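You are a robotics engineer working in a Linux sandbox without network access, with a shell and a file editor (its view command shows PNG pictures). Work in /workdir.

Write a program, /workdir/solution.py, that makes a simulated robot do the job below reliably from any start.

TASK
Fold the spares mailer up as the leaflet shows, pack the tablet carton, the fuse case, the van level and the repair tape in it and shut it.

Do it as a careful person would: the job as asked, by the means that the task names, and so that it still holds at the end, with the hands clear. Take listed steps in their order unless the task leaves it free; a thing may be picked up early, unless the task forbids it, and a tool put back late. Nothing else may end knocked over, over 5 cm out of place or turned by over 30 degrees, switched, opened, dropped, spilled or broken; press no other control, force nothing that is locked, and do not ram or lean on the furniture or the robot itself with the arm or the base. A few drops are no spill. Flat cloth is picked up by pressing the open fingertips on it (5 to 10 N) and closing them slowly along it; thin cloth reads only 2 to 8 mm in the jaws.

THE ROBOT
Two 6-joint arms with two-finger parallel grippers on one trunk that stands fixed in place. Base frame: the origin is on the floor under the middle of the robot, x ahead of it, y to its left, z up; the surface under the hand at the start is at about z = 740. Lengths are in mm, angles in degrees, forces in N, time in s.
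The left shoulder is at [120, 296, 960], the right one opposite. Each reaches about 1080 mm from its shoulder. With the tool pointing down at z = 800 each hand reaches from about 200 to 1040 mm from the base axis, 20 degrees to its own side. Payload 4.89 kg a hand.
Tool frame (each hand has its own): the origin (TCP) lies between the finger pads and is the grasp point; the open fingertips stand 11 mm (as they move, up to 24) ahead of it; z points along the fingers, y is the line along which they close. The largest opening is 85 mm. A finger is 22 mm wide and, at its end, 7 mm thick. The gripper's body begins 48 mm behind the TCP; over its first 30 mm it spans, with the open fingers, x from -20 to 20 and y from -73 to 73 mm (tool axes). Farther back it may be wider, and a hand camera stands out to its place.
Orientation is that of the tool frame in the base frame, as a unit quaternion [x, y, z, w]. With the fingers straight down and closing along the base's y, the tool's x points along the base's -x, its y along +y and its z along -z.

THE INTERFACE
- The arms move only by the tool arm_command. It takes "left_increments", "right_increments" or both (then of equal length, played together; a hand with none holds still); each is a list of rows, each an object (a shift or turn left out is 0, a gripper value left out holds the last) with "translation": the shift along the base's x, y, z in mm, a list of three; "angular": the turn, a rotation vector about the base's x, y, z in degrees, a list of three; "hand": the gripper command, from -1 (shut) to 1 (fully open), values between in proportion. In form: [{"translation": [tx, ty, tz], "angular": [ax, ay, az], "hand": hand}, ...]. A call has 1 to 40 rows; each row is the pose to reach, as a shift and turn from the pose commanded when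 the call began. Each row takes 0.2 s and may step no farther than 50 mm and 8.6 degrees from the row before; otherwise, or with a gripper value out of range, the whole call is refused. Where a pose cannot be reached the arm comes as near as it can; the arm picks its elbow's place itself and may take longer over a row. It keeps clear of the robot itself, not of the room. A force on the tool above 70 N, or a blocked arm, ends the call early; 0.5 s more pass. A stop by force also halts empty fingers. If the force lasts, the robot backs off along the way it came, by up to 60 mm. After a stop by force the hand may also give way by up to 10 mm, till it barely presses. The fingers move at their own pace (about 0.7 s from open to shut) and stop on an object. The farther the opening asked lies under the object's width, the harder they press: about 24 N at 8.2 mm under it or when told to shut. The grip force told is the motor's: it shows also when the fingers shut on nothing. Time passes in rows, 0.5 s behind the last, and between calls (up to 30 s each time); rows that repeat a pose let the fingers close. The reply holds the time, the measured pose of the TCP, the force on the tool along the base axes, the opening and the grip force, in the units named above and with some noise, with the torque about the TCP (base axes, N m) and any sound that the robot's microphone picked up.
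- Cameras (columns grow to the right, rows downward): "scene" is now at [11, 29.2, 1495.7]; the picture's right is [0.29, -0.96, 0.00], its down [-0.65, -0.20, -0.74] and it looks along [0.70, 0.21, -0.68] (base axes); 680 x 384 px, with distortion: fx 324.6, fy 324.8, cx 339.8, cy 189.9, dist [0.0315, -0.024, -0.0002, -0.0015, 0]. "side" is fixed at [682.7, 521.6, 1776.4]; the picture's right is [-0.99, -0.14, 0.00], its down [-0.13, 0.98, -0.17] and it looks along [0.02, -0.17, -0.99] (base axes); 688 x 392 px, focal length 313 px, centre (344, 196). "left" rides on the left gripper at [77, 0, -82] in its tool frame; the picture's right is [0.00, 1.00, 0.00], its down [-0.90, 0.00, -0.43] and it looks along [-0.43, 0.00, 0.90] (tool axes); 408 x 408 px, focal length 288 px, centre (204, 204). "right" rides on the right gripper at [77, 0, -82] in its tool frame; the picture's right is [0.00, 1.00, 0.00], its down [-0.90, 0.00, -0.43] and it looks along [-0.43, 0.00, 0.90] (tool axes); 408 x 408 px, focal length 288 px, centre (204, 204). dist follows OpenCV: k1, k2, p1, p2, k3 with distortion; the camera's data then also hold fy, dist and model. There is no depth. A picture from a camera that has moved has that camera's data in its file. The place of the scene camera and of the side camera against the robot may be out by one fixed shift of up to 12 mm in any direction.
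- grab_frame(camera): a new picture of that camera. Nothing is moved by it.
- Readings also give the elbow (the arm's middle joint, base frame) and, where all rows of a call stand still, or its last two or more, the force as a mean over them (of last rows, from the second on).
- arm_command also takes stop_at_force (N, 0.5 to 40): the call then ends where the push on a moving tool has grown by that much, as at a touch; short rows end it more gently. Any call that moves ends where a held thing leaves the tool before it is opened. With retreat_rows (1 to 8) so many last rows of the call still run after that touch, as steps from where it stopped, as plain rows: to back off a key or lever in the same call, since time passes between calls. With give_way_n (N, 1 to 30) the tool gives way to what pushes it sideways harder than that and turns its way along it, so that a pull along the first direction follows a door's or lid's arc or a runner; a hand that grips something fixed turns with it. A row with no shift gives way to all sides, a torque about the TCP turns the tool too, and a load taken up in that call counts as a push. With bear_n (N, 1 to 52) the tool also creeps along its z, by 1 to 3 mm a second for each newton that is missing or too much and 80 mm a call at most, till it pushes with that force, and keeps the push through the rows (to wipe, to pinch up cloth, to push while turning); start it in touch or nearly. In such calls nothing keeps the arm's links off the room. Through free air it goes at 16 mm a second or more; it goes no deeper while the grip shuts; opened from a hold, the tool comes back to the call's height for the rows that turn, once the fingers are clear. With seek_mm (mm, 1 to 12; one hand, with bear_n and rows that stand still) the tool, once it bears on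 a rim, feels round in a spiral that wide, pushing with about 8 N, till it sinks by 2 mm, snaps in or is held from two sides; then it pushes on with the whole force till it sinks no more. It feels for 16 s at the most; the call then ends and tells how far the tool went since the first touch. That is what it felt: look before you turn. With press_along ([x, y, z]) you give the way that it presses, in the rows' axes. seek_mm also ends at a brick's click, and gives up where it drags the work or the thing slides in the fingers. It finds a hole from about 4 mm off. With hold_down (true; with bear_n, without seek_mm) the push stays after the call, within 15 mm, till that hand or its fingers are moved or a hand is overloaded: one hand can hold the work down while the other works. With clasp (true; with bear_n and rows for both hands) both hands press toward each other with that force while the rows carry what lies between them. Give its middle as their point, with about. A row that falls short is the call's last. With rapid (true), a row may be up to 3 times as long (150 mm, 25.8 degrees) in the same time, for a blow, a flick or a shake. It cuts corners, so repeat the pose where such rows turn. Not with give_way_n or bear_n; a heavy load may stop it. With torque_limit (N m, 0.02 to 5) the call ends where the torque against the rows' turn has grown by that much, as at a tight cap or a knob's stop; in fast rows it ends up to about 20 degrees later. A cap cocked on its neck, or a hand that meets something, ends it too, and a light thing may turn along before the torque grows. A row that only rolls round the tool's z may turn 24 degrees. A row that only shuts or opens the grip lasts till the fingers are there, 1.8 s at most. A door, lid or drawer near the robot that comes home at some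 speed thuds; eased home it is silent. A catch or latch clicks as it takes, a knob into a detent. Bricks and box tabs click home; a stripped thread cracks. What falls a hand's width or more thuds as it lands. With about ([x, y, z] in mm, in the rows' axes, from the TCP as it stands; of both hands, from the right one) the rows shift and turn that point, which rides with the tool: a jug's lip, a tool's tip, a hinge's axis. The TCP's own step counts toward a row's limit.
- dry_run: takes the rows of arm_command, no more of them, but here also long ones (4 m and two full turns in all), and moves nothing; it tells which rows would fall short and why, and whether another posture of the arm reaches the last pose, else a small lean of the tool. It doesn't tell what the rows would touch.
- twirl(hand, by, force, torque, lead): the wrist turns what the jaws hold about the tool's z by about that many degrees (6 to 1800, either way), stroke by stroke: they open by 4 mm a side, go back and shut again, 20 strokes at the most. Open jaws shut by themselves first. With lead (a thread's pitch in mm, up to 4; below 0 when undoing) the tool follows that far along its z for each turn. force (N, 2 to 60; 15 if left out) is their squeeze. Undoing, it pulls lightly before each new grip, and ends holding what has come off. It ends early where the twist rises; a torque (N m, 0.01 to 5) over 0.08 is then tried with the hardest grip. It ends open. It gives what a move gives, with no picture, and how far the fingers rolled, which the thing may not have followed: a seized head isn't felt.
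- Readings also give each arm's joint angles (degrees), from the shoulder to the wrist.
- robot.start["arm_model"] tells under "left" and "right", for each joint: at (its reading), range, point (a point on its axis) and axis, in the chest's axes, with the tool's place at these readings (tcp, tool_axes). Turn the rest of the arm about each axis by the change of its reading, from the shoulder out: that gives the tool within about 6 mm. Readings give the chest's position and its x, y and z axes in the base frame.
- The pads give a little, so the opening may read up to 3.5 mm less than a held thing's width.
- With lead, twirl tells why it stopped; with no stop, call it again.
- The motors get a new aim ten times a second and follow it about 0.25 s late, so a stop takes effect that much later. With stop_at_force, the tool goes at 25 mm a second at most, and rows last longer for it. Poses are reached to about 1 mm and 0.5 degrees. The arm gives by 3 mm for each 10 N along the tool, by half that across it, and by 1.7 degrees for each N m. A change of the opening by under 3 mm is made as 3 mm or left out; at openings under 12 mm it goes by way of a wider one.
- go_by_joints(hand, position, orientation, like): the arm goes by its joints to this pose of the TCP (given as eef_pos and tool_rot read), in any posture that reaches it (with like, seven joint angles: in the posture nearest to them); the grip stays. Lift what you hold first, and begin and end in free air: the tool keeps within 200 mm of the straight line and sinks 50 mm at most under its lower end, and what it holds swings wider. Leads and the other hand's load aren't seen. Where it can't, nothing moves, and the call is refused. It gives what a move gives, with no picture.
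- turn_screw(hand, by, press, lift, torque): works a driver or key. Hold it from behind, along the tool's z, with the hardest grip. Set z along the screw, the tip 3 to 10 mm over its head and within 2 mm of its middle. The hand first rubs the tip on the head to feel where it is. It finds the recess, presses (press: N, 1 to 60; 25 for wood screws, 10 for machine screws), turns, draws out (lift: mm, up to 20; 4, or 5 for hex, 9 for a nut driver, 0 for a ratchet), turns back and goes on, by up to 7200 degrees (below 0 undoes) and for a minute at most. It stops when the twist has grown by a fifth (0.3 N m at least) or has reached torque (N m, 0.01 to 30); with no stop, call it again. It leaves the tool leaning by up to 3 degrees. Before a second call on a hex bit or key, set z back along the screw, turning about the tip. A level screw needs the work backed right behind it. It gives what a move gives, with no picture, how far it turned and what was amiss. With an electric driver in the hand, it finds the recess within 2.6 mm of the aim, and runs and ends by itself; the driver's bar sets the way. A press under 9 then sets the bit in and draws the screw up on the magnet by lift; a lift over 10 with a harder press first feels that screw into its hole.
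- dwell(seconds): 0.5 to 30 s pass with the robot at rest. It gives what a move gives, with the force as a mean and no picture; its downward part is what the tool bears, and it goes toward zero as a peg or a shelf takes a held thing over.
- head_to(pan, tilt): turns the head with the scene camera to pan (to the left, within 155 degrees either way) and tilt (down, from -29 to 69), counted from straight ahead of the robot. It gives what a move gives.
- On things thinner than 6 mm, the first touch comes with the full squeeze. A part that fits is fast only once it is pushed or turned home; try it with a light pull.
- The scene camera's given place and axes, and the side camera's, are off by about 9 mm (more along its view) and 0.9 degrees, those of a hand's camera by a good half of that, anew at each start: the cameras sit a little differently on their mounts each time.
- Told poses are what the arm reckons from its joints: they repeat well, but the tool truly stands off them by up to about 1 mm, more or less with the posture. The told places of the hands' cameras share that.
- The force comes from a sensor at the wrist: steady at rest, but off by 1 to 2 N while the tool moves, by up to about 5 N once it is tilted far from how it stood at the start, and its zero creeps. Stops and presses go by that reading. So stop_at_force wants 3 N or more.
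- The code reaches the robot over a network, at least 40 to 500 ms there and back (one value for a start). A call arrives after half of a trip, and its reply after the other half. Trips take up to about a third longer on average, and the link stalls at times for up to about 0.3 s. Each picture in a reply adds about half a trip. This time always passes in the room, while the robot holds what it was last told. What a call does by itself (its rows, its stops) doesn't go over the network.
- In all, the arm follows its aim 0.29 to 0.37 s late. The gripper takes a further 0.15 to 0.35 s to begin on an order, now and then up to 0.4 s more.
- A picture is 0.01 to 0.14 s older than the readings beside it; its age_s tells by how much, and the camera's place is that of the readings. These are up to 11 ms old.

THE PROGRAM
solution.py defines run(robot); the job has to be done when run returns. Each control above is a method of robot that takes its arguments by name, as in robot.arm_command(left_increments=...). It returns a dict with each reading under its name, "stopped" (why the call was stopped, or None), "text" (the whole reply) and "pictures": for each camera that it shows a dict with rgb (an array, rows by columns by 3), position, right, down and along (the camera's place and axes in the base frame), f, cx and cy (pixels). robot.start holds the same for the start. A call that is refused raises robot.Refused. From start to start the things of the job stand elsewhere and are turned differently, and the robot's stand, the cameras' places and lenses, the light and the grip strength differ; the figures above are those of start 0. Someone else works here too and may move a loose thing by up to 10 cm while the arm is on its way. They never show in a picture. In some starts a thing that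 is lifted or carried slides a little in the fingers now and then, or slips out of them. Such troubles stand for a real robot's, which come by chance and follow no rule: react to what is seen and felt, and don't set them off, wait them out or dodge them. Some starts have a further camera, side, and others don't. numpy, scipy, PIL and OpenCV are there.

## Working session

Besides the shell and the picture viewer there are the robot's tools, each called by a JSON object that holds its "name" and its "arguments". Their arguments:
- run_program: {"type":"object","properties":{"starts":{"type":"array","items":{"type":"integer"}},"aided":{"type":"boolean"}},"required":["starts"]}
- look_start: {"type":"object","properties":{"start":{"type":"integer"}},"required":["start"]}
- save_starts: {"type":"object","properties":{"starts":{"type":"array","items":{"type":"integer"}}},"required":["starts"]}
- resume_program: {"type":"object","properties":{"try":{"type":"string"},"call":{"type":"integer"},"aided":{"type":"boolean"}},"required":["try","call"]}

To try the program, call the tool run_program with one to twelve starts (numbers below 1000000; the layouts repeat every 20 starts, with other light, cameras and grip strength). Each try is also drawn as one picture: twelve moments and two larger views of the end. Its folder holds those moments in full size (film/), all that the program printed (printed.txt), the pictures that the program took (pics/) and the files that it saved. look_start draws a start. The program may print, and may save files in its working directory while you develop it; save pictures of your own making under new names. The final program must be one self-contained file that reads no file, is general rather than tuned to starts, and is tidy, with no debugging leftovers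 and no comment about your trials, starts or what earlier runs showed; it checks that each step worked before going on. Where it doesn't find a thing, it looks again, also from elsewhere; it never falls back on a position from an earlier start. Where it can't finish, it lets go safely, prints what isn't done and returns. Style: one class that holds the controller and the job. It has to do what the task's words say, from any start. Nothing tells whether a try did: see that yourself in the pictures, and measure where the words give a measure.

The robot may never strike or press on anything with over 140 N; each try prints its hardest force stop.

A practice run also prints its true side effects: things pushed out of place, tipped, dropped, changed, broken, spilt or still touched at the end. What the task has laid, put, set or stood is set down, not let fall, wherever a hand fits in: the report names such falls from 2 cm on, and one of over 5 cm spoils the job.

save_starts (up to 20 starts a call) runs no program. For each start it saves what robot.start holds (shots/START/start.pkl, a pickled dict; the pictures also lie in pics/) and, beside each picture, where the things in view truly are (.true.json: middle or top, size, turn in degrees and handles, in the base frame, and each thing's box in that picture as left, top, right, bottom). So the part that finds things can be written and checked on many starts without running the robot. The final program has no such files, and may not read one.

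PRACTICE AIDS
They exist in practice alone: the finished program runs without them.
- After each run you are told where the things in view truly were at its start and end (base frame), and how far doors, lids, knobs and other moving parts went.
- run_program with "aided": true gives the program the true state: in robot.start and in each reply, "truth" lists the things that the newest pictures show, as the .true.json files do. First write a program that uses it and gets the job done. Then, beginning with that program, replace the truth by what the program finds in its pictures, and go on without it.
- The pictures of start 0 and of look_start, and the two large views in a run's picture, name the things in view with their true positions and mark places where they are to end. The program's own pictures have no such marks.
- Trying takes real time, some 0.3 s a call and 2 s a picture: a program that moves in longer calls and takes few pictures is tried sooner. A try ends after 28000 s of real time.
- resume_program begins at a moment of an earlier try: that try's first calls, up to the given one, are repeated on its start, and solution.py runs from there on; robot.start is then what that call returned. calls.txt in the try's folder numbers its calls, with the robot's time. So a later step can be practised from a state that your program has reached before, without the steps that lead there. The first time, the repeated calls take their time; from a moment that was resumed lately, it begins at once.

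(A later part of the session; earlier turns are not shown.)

View /tmp/m0.png

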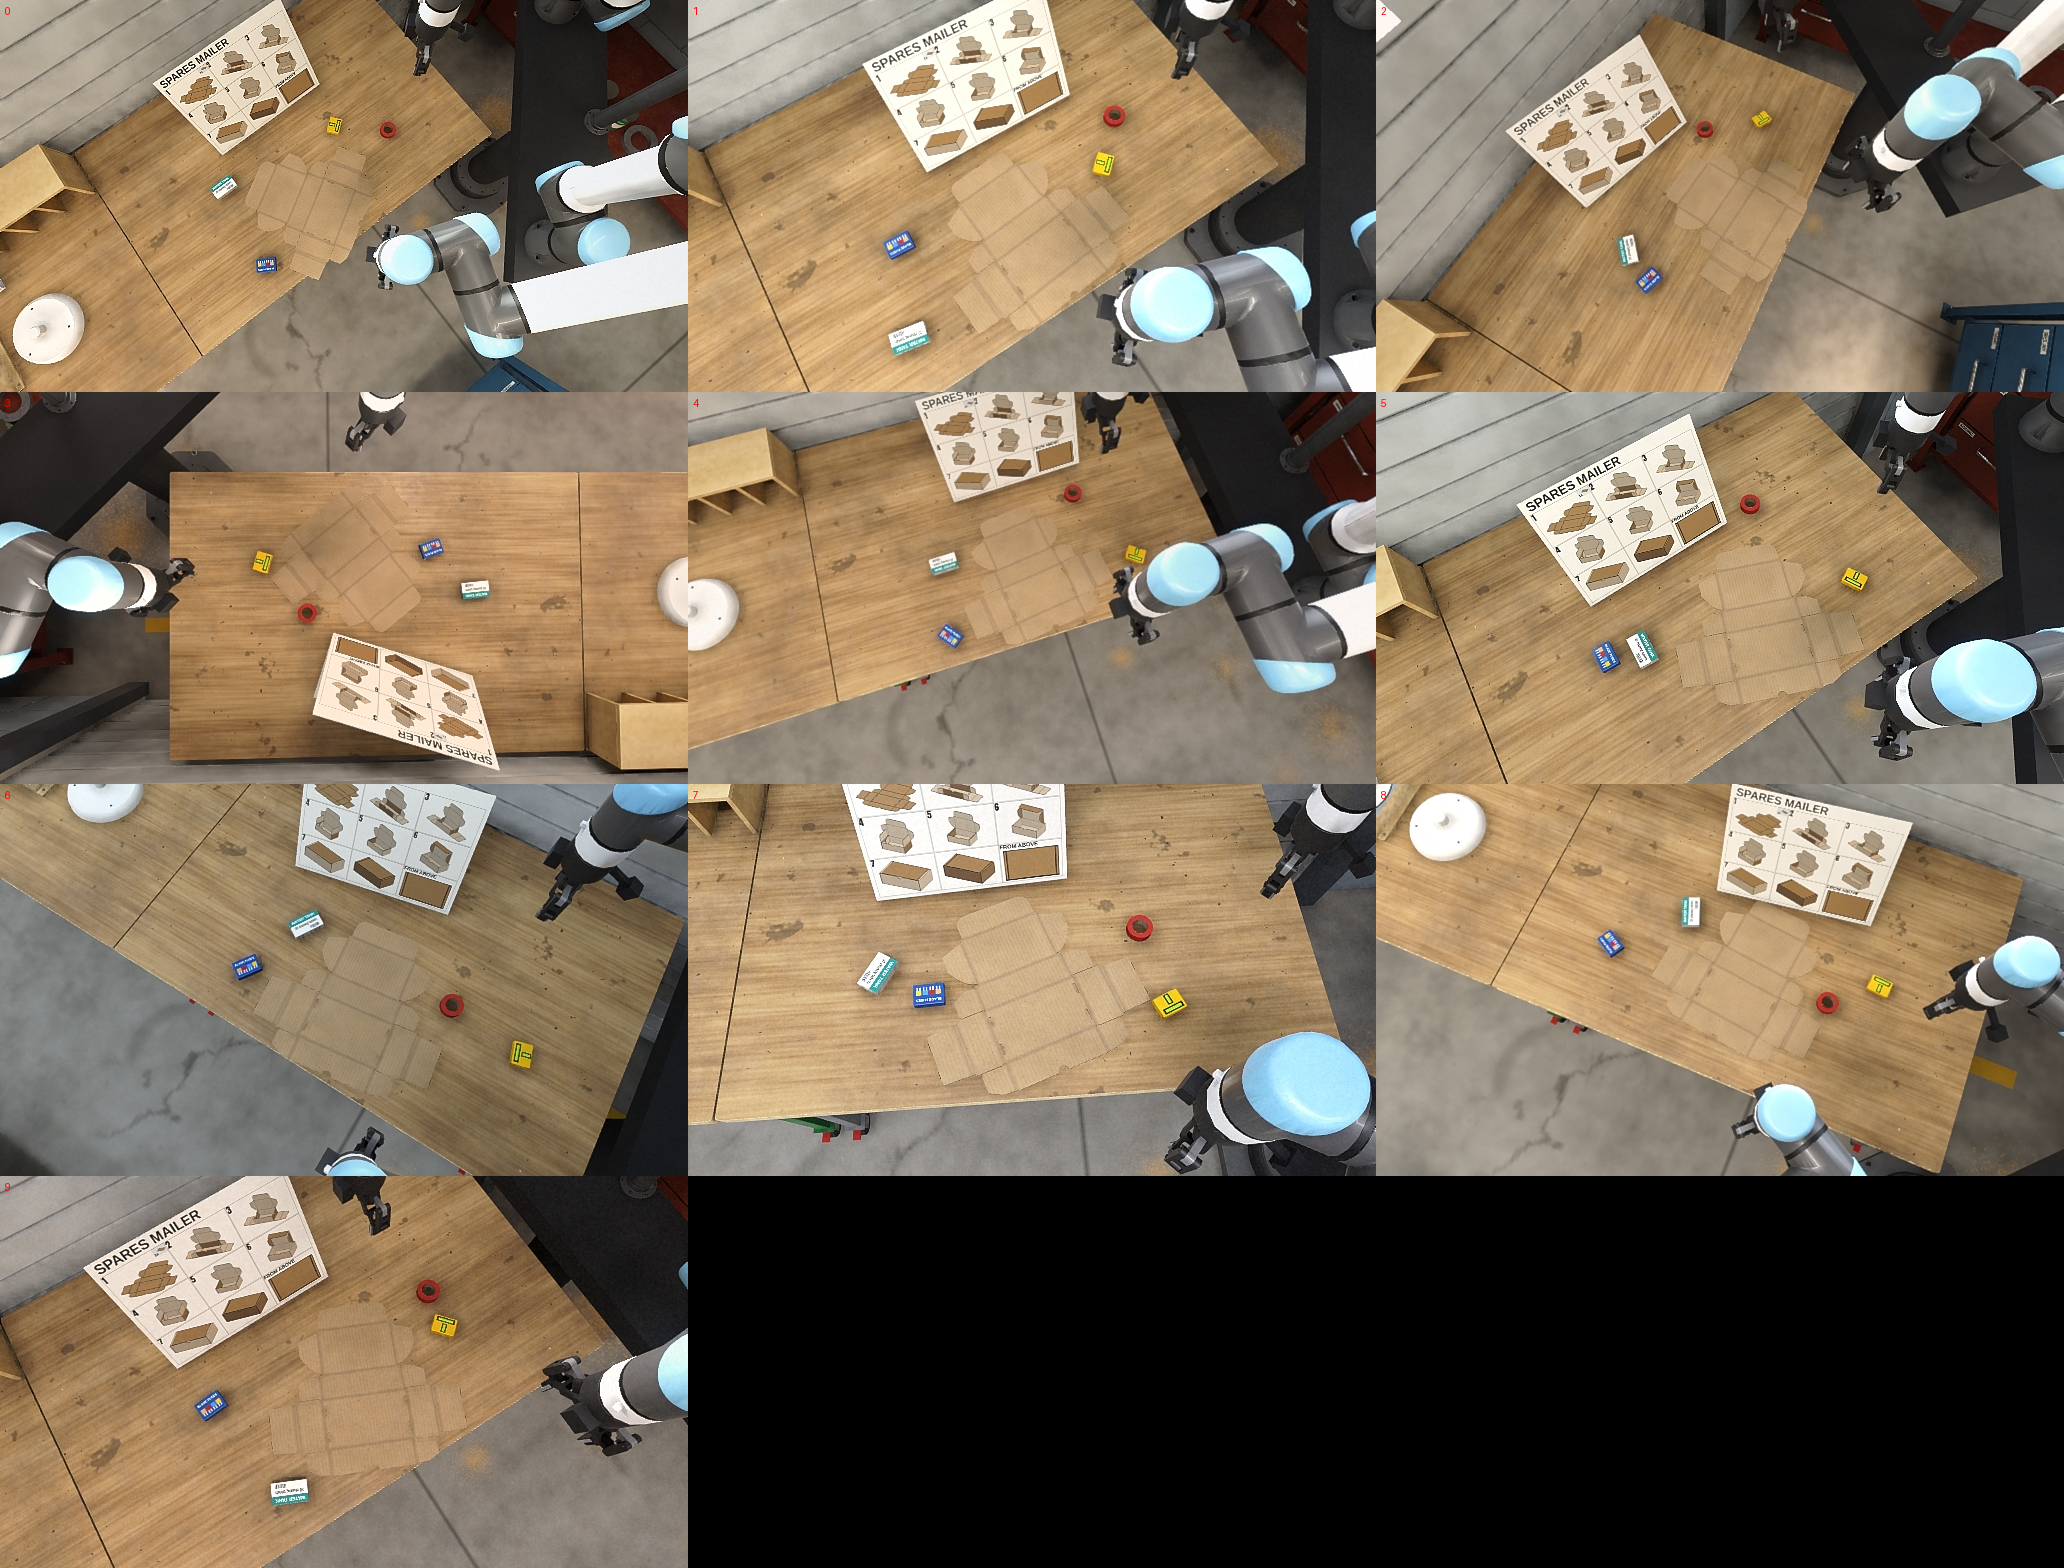

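View /tmp/m1.png

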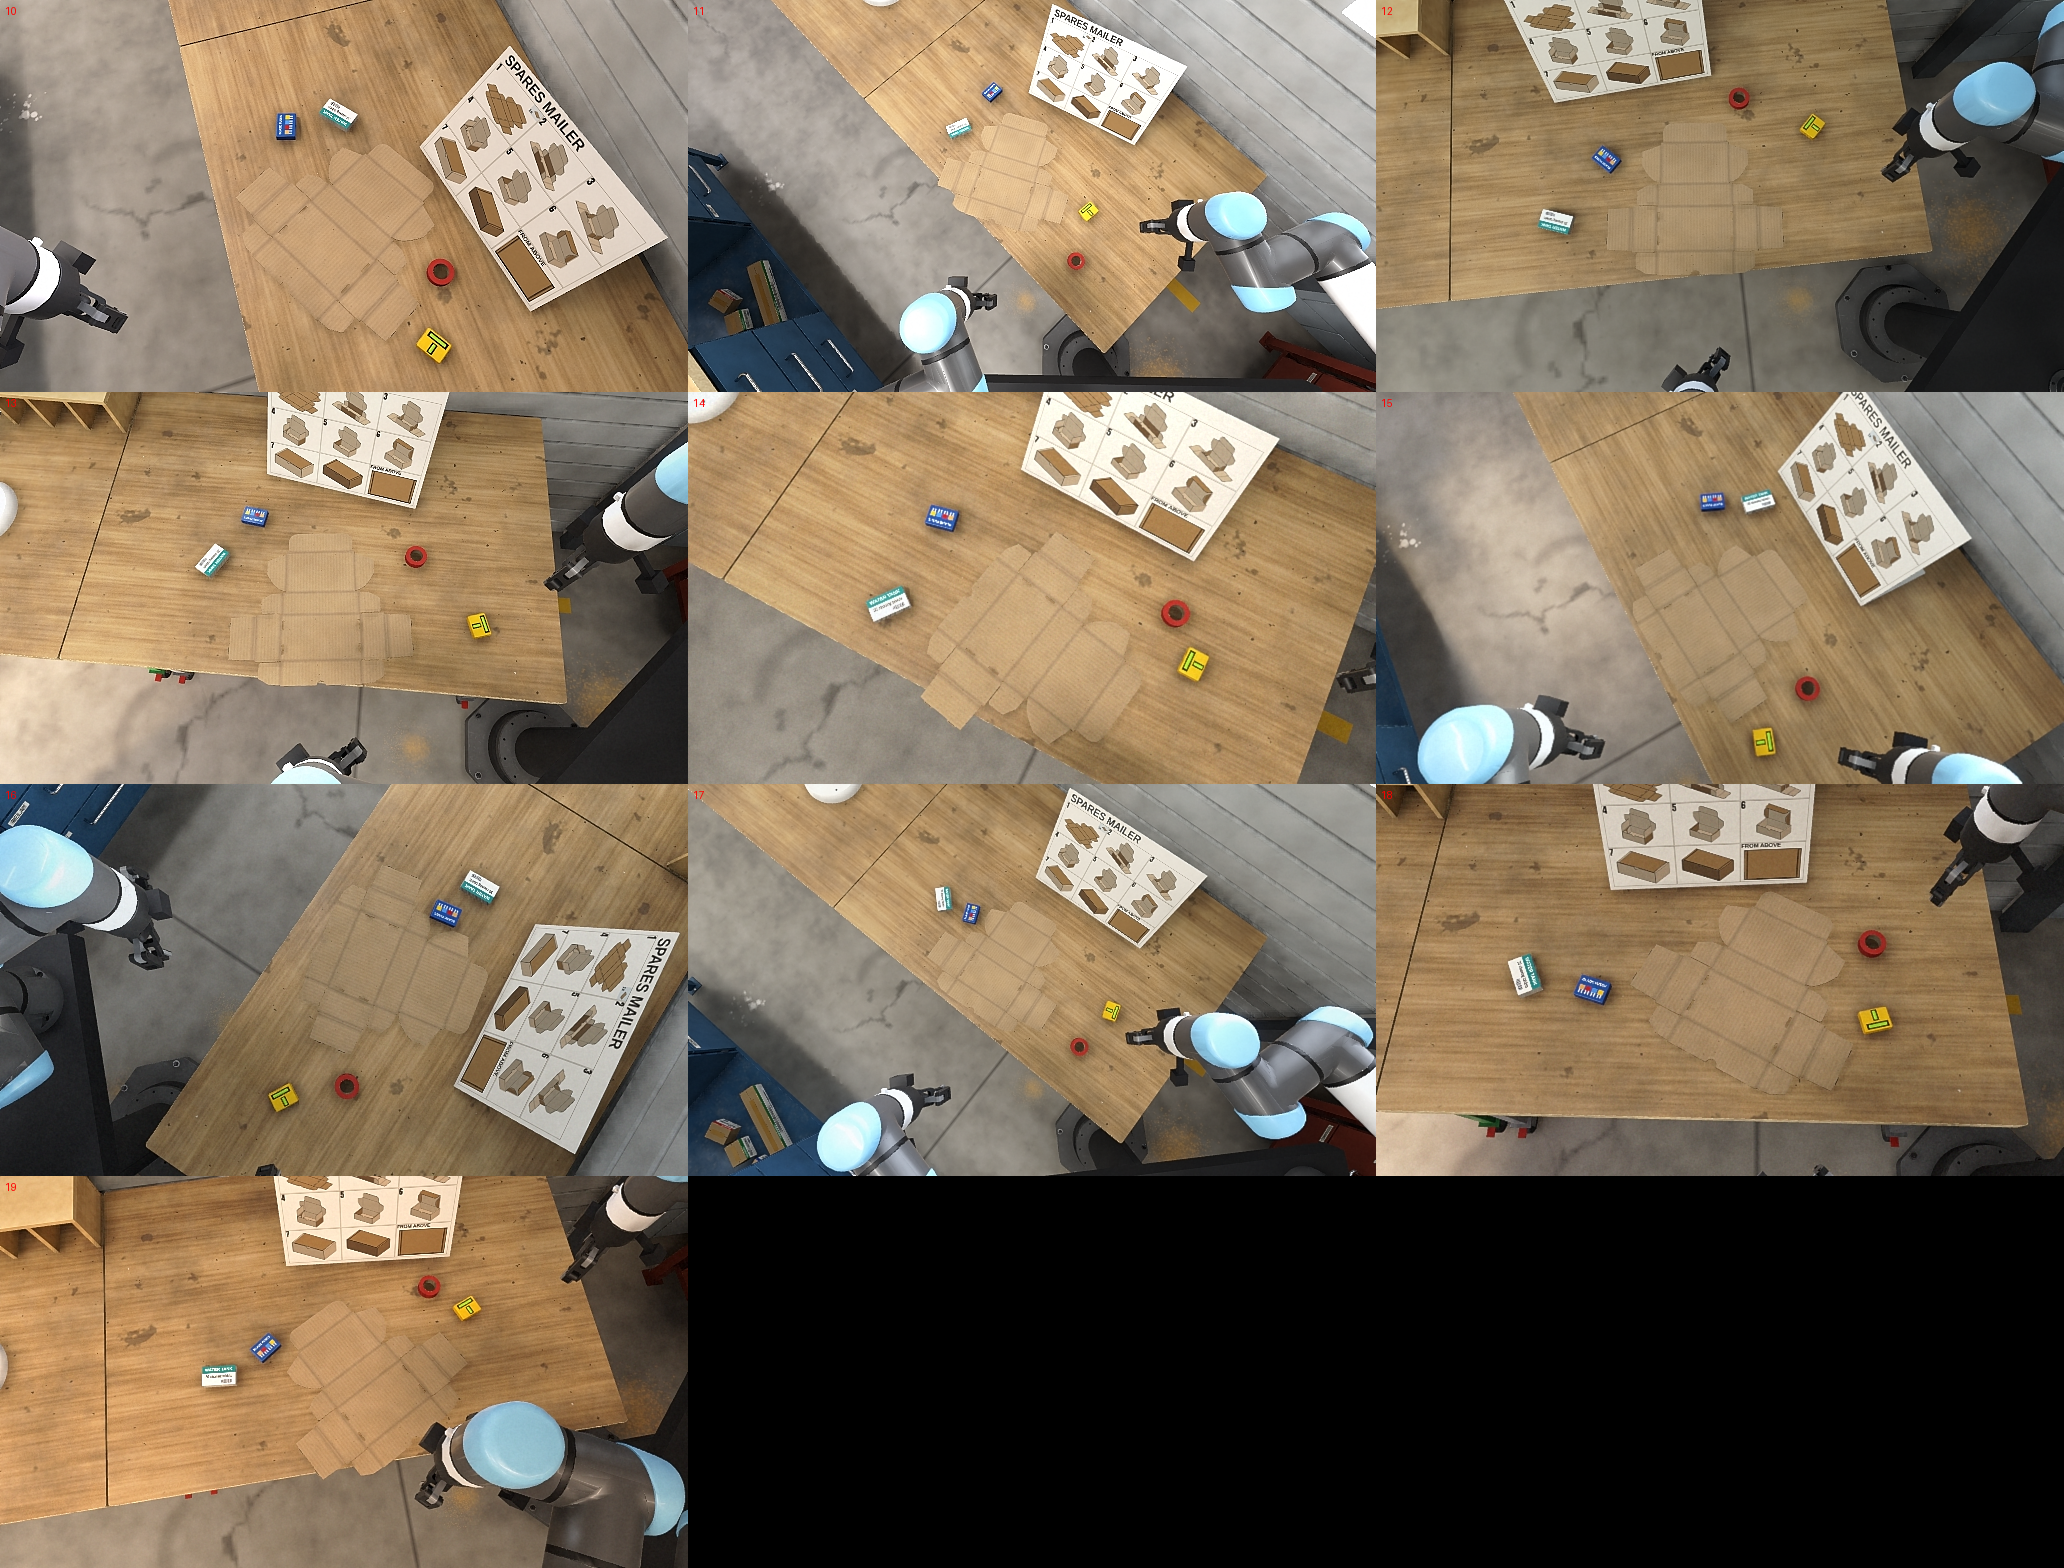

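```bash
cd /workdir; cat > solution.py <<'E'
import numpy as np, json
from scipy.spatial.transform import Rotation as Rot
from PIL import Image
def run(robot):
    st=robot.start
    print([ (t['name'],t.get('centre')) for t in st['truth']])
    print(dir(robot))
    def look(hand,cam,target,name,up=(0,0,1)):
        cam=np.array(cam,float); al=np.array(target,float)-cam; al/=np.linalg.norm(al)
        r=np.cross(al,up); r/=np.linalg.norm(r); d=np.cross(al,r)
        C=np.array([[0,1,0],[-0.9026,0,-0.4305],[-0.4305,0,0.9026]]).T
        R=np.array([r,d,al]).T@C.T
        p=cam-R@np.array([77,0,-82])
        try:
            o=robot.go_by_joints(hand=hand,position=list(p),orientation=list(Rot.from_matrix(R).as_quat()))
            print(o['text'])
        except robot.Refused as e:
            print('refused',e); return
        o=robot.grab_frame(camera=hand)
        print(o.keys(), o['text'])
        Image.fromarray(o['pictures'][hand]['rgb']).save(name+'.png')
    c=np.array([740,-310,873.])
    n=np.array([0,0.81,0.59]); u=np.array([0,-0.59,0.81]); 
    for i,(dx,du) in enumerate([(120,50),(0,50),(-120,50),(-120,-50),(0,-50),(120,-50)]):
        t=c+np.array([dx,0,0])+u*du
        look('right',t+n*190,t,f'leaf{i}',up=(0,0,-1))
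    o=robot.arm_command(right_increments=[{'translation':[0,0,10]}])
    print(o.keys(), o['pictures'].keys(), o['text'])
    print(o['truth'])
E
```

```text
(no output)
```

{"name": "run_program", "arguments": {"starts": [4], "aided": true}}

```text
start 4: the program ran to its end; ended at 17 s after 13 calls; force stops 0; side effects: none; picture: runs/002_start4/film.png
truly, at the start (base frame, mm): spares mailer middle [779.0, 151.0, 741.0], turned -173.0 degrees; tablet carton middle [1025.0, -16.0, 749.0], turned 1.0 degrees; spares mailer inside top [779.0, 147.0, 743.0], turned -173.0 degrees; fuse case middle [1059.0, 198.0, 749.0], turned 129.0 degrees; van level middle [467.0, 126.0, 748.0], turned -37.0 degrees; repair tape middle [583.0, -121.0, 749.0], turned -21.0 degrees; spares mailer right front ear middle [649.0, 220.0, 741.0], turned to -0.0 degrees (shut 90.0, open 0.0); leaflet middle [740.0, -310.0, 873.0], turned -178.0 degrees; spares mailer right lid wing middle [692.0, -31.0, 741.0], turned to 0.0 degrees (shut 90.0, open 0.0); spares mailer front wall middle [768.0, 236.0, 741.0], turned to 0.0 degrees (shut 90.0, open 0.0); spares mailer right outer wall middle [652.0, 136.0, 741.0], turned to -0.0 degrees (shut 90.0, open 0.0); spares mailer right wall top middle [620.0, 132.0, 741.0], turned to 0.0 degrees (shut 90.0, open 0.0); spares mailer right back ear middle [670.0, 53.0, 741.0], turned to 0.0 degrees (shut 90.0, open 0.0); spares mailer right inner wall middle [588.0, 128.0, 741.0], turned to 0.0 degrees (shut 90.0, open 0.0); spares mailer tuck flap middle [810.0, -96.0, 741.0], turned to -0.0 degrees (shut 90.0, open 0.0); spares mailer lid middle [800.0, -17.0, 741.0], turned to -0.0 degrees (shut 90.0, open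 0.0)
truly, at the end (base frame, mm): spares mailer middle [779.0, 151.0, 741.0], turned -173.0 degrees; tablet carton middle [1025.0, -16.0, 749.0], turned 1.0 degrees; spares mailer inside top [779.0, 147.0, 743.0], turned -173.0 degrees; fuse case middle [1059.0, 198.0, 749.0], turned 129.0 degrees; van level middle [467.0, 126.0, 748.0], turned -37.0 degrees; repair tape middle [583.0, -121.0, 749.0], turned -21.0 degrees; leaflet middle [740.0, -310.0, 873.0], turned -178.0 degrees; spares mailer tuck flap middle [810.0, -96.0, 741.0], turned to -0.0 degrees (shut 90.0, open 0.0); spares mailer lid middle [800.0, -17.0, 741.0], turned to -0.0 degrees (shut 90.0, open 0.0); spares mailer left lid wing middle [907.0, -4.0, 741.0], turned to 0.0 degrees (shut 90.0, open 0.0); spares mailer right front ear middle [649.0, 220.0, 741.0], turned to -0.0 degrees (shut 90.0, open 0.0); spares mailer right lid wing middle [692.0, -31.0, 741.0], turned to 0.0 degrees (shut 90.0, open 0.0); spares mailer front wall middle [768.0, 236.0, 741.0], turned to 0.0 degrees (shut 90.0, open 0.0); spares mailer right outer wall middle [652.0, 136.0, 741.0], turned to -0.0 degrees (shut 90.0, open 0.0); spares mailer right wall top middle [620.0, 132.0, 741.0], turned to 0.0 degrees (shut 90.0, open 0.0); spares mailer right inner wall middle [588.0, 128.0, 741.0], turned to 0.0 degrees (shut 90.0, open 0.0)
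truly, parts that move: spares mailer right front ear turns from 90 (shut) to 0 (open) degrees: -0 at the start, -0 to -0 on the way, -0 at the end; spares mailer right lid wing turns from 90 (shut) to 0 (open) degrees: 0 at the start, 0 to 0 on the way, 0 at the end; spares mailer front wall turns from 90 (shut) to 0 (open) degrees: 0 at the start, 0 to 0 on the way, 0 at the end; spares mailer right outer wall turns from 90 (shut) to 0 (open) degrees: -0 at the start, -0 to -0 on the way, -0 at the end; spares mailer right wall top turns from 90 (shut) to 0 (open) degrees: 0 at the start, 0 to 0 on the way, 0 at the end; spares mailer right back ear turns from 90 (shut) to 0 (open) degrees: 0 at the start, 0 to 0 on the way, 0 at the end; spares mailer right inner wall turns from 90 (shut) to 0 (open) degrees: 0 at the start, 0 to 0 on the way, 0 at the end; spares mailer tuck flap turns from 90 (shut) to 0 (open) degrees: -0 at the start, -0 to -0 on the way, -0 at the end
0, 743.0], 'size': [152.0, 86.0], 'yaw': -173.0}, {'name': 'fuse case', 'centre': [1059.0, 198.0, 749.0], 'size': [62.0, 44.0, 18.0], 'yaw': 129.0, 'tilt': 0, 'foot_top_z': [740.0, 758.0]}, {'name': 'van level', 'centre': [467.0, 126.0, 748.0], 'size': [56.0, 44.0, 16.0], 'yaw': -37.0, 'tilt': 0, 'foot_top_z': [740.0, 756.0]}, {'name': 'repair tape', 'centre': [583.0, -121.0, 749.0], 'size': [54.0, 54.0, 19.0], 'yaw': -21.0, 'tilt': 0, 'foot_top_z': [740.0, 759.0]}, {'name': 'leaflet', 'centre': [740.0, -310.0, 873.0], 'size': [420.0, 193.0, 265.0], 'yaw': -178.0, 'tilt': 0, 'foot_top_z': [740.0, 1005.0]}, {'name': 'spares mailer tuck flap', 'centre': [810.0, -96.0, 741.0], 'handles': [[812.0, -114.0, 741.0]], 'moves': 'turns', 'axis': [-0.99, -0.12, 0.0], 'pivot': [806.0, -71.0, 741.0], 'now': -0.0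, 'shut_open': [90.0, 0.0]}, {'name': 'spares mailer lid', 'centre': [800.0, -17.0, 741.0], 'moves': 'turns', 'axis': [-0.99, -0.12, 0.0], 'pivot': [793.0, 38.0, 741.0], 'now': -0.0, 'shut_open': [90.0, 0.0]}, {'name': 'spares mailer left lid wing', 'centre': [907.0, -4.0, 741.0], 'handles': [[928.0, -13.0, 741.0]], 'moves': 'turns', 'axis': [0.12, -0.99, 0.0], 'pivot': [886.0, -4.0, 741.0], 'now': 0.0, 'shut_open': [90.0, 0.0]}, {'name': 'spares mailer right front ear', 'centre': [649.0, 220.0, 741.0], 'handles': [[630.0, 214.0, 741.0]], 'moves': 'turns', 'axis': [-0.12, 0.99, 0.0], 'pivot': [674.0, 225.0, 741.0], 'now': -0.0, 'shut_open': [90.0, 0.0]}, {'name': 'spares mailer right lid wing', 'centre': [692.0, -31.0, 741.0], 'handles': [[674.0, -45.0, 741.0]], 'moves': 'turns', 'axis': [-0.12, 0.99, 0.0], 'pivot': [713.0, -26.0, 741.0], 'now': 0.0, 'shut_open': [90.0, 0.0]}, {'name': 'spares mailer front wall', 'centre': [768.0, 236.0, 741.0], 'moves': 'turns', 'axis': [0.99, 0.12, 0.0], 'pivot': [772.0, 207.0, 741.0], 'now': 0.0, 'shut_open': [90.0, 0.0]}, {'name': 'spares mailer right outer wall', 'centre': [652.0, 136.0, 741.0], 'moves': 'turns', 'axis': [-0.12, 0.99, 0.0], 'pivot': [681.0, 139.0, 741.0], 'now': -0.0, 'shut_open': [90.0, 0.0]}, {'name': 'spares mailer right wall top', 'centre': [620.0, 132.0, 741.0], 'moves': 'turns', 'axis': [-0.12, 0.99, 0.0], 'pivot': [624.0, 132.0, 741.0], 'now': 0.0, 'shut_open': [90.0, 0.0]}, {'name': 'spares mailer right inner wall', 'centre': [588.0, 128.0, 741.0], 'handles': [[568.0, 125.0, 741.0]], 'moves': 'turns', 'axis': [-0.12, 0.99, 0.0], 'pivot': [617.0, 131.0, 741.0], 'now': 0.0, 'shut_open': [90.0, 0.0]}]
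```

```bash
cd /workdir; ls -R runs | head -50; cat runs/002_start4/calls.txt; cut -c1-600 runs/002_start4/printed.txt | head -60; python3 -c "
from PIL import Image
M=Image.new('RGB',(612*3,612*2))
for i in range(6):
    try: M.paste(Image.open(f'runs/002_start4/leaf{i}.png').rotate(180).resize((612,612),Image.LANCZOS),([0,1,2,2,1,0][i]*612,(i//3)*612))
    except Exception as e: print(e)
M.save('/tmp/m.png')"
```

```text
runs:
002_start4

runs/002_start4:
calls.txt
film
film.png
leaf0.png
leaf1.png
leaf2.png
leaf3.png
leaf4.png
leaf5.png
pics
printed.txt
solution.py

runs/002_start4/film:
00_0s.png
01_0s.png
02_5s.png
03_5s.png
04_5s.png
05_5s.png
06_12s.png
07_12s.png
08_12s.png
09_12s.png
10_17s.png
11_17s.png

runs/002_start4/pics:
000_left.json
000_left.png
000_right.json
000_right.png
000_scene.json
000_scene.png
000_side.json
000_side.png
002_right.json
002_right.png
005_right.json
005_right.png
007_right.json
007_right.png
009_right.json
009_right.png
012_right.json
012_right.png
1 2.8 s go_by_joints
2 3.2 s grab_frame
3 5.4 s go_by_joints
4 5.8 s grab_frame
5 7.8 s go_by_joints
6 8.1 s grab_frame
7 9.8 s go_by_joints
8 10.2 s grab_frame
9 12.2 s go_by_joints
10 12.6 s grab_frame
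11 14.7 s go_by_joints
12 15.1 s grab_frame
13 16.6 s arm_command
[('spares mailer', [779.0, 151.0, 741.0]), ('tablet carton', [1025.0, -16.0, 749.0]), ('spares mailer inside', None), ('fuse case', [1059.0, 198.0, 749.0]), ('van level', [467.0, 126.0, 748.0]), ('repair tape', [583.0, -121.0, 749.0]), ('spares mailer right front ear', [649.0, 220.0, 741.0]), ('leaflet', [740.0, -310.0, 873.0]), ('spares mailer right lid wing', [692.0, -31.0, 741.0]), ('spares mailer front wall', [768.0, 236.0, 741.0]), ('spares mailer right outer wall', [652.0, 136.0, 741.0]), ('spares mailer right wall top', [620.0, 132.0, 741.0]), ('spares mailer right back ear', [670.0, 53
['Refused', '__class__', '__delattr__', '__dict__', '__dir__', '__doc__', '__eq__', '__firstlineno__', '__format__', '__ge__', '__getattr__', '__getattribute__', '__getstate__', '__gt__', '__hash__', '__init__', '__init_subclass__', '__le__', '__lt__', '__module__', '__ne__', '__new__', '__reduce__', '__reduce_ex__', '__repr__', '__setattr__', '__sizeof__', '__static_attributes__', '__str__', '__subclasshook__', '__weakref__', '_answer', '_n', 'start']
t: 2.8
left_eef_pos: [646.9, 302.9, 1037.8]
left_tool_rot: [0.0, 1.0, 0.0, 0.0]
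left_wrist_force: [0.2, 0.1, 0.0]
left_moment: [-0.01, 0.03, 0.0]
left_grip_width: 85.3
left_grasp_force: 0.0
left_joint angles: [-1.7, 13.9, 0.0, 89.7, 103.6, 90.0, -1.7]
left_elbow: [162.8, 416.2, 1371.9]
right_eef_pos: [860.1, -292.6, 989.6]
right_tool_rot: [0.685, 0.685, -0.174, 0.174]
right_wrist_force: [-0.6, 0.4, 0.8]
right_moment: [-0.01, -0.1, 0.03]
right_grip_width: 85.3
right_grasp_force: 0.1
right_joint angles: [7.7, 51.7, 0.0, 40.3, 87.9, 118.3, 98.7]
right_elbow: [390.1, -368.1, 1223.1]
chest position: [0.0, 0.1, 960.0]
chest axes: [[1.0, 0.0, 0.0], [0.0, 1.0, 0.0], [0.0, 0.0, 1.0]]
head pan, tilt: [4.9, 46.0]
dict_keys(['stopped', 'text', 'taken', 'truth', 'pictures']) taken
t: 5.4
left_eef_pos: [646.8, 302.8, 1037.8]
left_tool_rot: [0.0, 1.0, 0.0, 0.0]
left_wrist_force: [-0.1, 0.1, -0.2]
left_moment: [-0.02, -0.01, 0.0]
left_grip_width: 85.3
left_grasp_force: 0.0
left_joint angles: [-1.7, 13.9, 0.0, 89.7, 103.6, 90.0, -1.7]
left_elbow: [162.8, 416.2, 1371.9]
right_eef_pos: [739.6, -292.3, 990.1]
right_tool_rot: [0.685, 0.686, -0.173, 0.175]
right_wrist_force: [-0.3, 0.5, 0.8]
right_moment: [-0.02, -0.05, 0.0]
right_grip_width: 85.3
right_grasp_force: 0.1
right_joint angles: [9.0, 33.0, 0.0, 72.5, 100.8, 118.1, 100.1]
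right_elbow: [288.0, -377.0, 1315.9]
chest position: [0.0, 0.1, 960.0]
chest axes: [[1.0, -0.0001, 0.0], [0.0001, 1.0, 0.0], [0.0, 0.0, 1.0]]
head pan, tilt: [4.9, 46.0]
dict_keys(['stopped', 'text', 'taken', 'truth', 'pictures']) taken
t: 7.8
left_eef_pos: [646.7, 302.7, 1037.8]
left_tool_rot: [0.0, 1.0, 0.0, 0.0]
left_wrist_force: [0.7, 0.3, -0.3]
left_moment: [-0.04, 0.11, 0.01]
left_grip_width: 85.3
left_grasp_force: 0.0
left_joint angles: [-1.7, 13.9, 0.0, 89.7, 103.6, 90.0, -1.7]
left_elbow: [162.8, 416.2, 1371.9]
right_eef_pos: [620.0, -292.2, 990.7]
right_tool_rot: [0.685, 0.686, -0.173, 0.175]
right_wrist_force: [-0.5, 0.5, 0.8]
right_moment: [-0.01, -0.06, 0.04]
right_grip_width: 85.3
right_grasp_force: 0.1
right_joint angles: [10.8, 18.3, 0.0, 94.2, 106.9, 117.9, 102.1]
```

View /tmp/m.png

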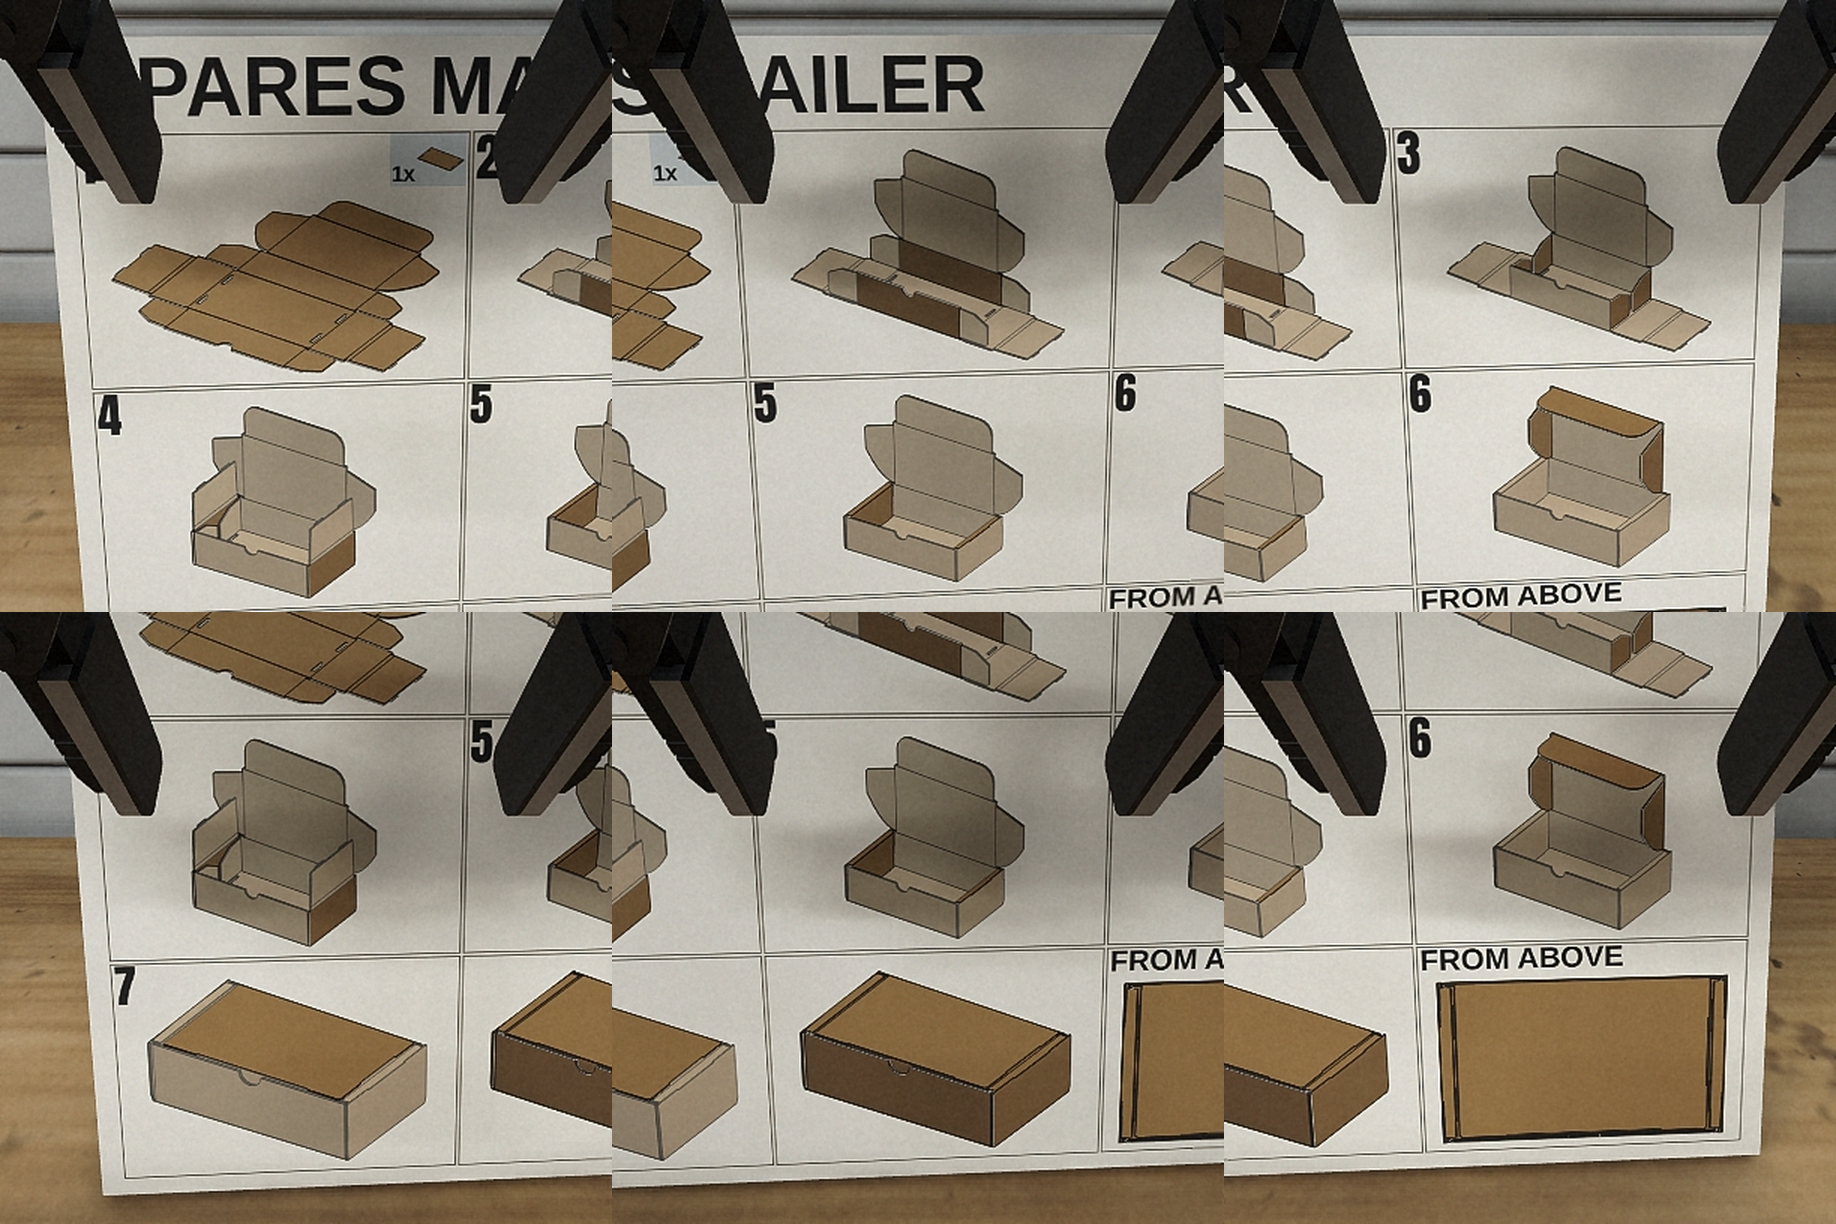

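```bash
cd /workdir; mkdir -p dev; cat > dev/common.py <<'E'
import numpy as np, cv2, json, glob, pickle
from PIL import Image
def project(p,P):
    P=np.asarray(P,float); d=P-np.array(p['position'])
    z=d@np.array(p['along']); zz=np.where(z>1,z,1)
    x=d@np.array(p['right'])/zz; y=d@np.array(p['down'])/zz
    ok=z>1
    if 'dist' in p:
        k1,k2,p1,p2,k3=p['dist']; r2=x*x+y*y; ok=ok&(r2<2.0)
        g=1+k1*r2+k2*r2**2+k3*r2**3
        x,y=x*g+2*p1*x*y+p2*(r2+2*x*x), y*g+p1*(r2+2*y*y)+2*p2*x*y
    u=p['f']*x+p['cx']; v=p.get('fy',p['f'])*y+p['cy']
    return np.where(ok,u,-1e4),np.where(ok,v,-1e4)
def truth(s):
    th={}
    for f in glob.glob(f'/workdir/shots/{s}/pics/*.true.json'):
        for t in json.load(open(f))['things']: th[t['name']]=t
    return th
def load(path):
    p=json.load(open(path.replace('.png','.json'))); p['rgb']=np.array(Image.open(path).convert('RGB')); return p
E
cat > dev/top.py <<'E'
from common import *
ims=[]
for s in range(20):
    d=pickle.load(open(f'/workdir/shots/{s}/start.pkl','rb'))
    r=3.5
    X,Y=np.meshgrid(np.arange(1400,0,-r),np.arange(800,-600,-r),indexing='ij')
    P=np.stack([X,Y,np.full_like(X,740)],-1)
    out=np.zeros(X.shape+(3,),np.uint8)
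    for c in ['scene','side']:
        p=d['pictures'][c]; u,v=project(p,P)
        im=cv2.remap(p['rgb'],u.astype('f4')-.5,v.astype('f4')-.5,cv2.INTER_LINEAR)
        ok=(u>1)&(v>1)&(u<p['rgb'].shape[1]-1)&(v<p['rgb'].shape[0]-1)
        out[ok]=im[ok]
    f=lambda x,y:(int((800-y)/r),int((1400-x)/r))
    cv2.circle(out,f(60,420),int(920/r),(255,0,0)); cv2.circle(out,f(60,-420),int(920/r),(0,255,0))
    cv2.putText(out,str(s),(5,20),0,.7,(255,255,0),2)
    cv2.drawMarker(out,f(600,0),(0,0,255),0,8)
    ims.append(out)
Image.fromarray(np.vstack([np.hstack(ims[i*5:i*5+5]) for i in range(4)])).save('/tmp/m.png')
E
cd dev; python3 top.py
```

```text
(no output)
```

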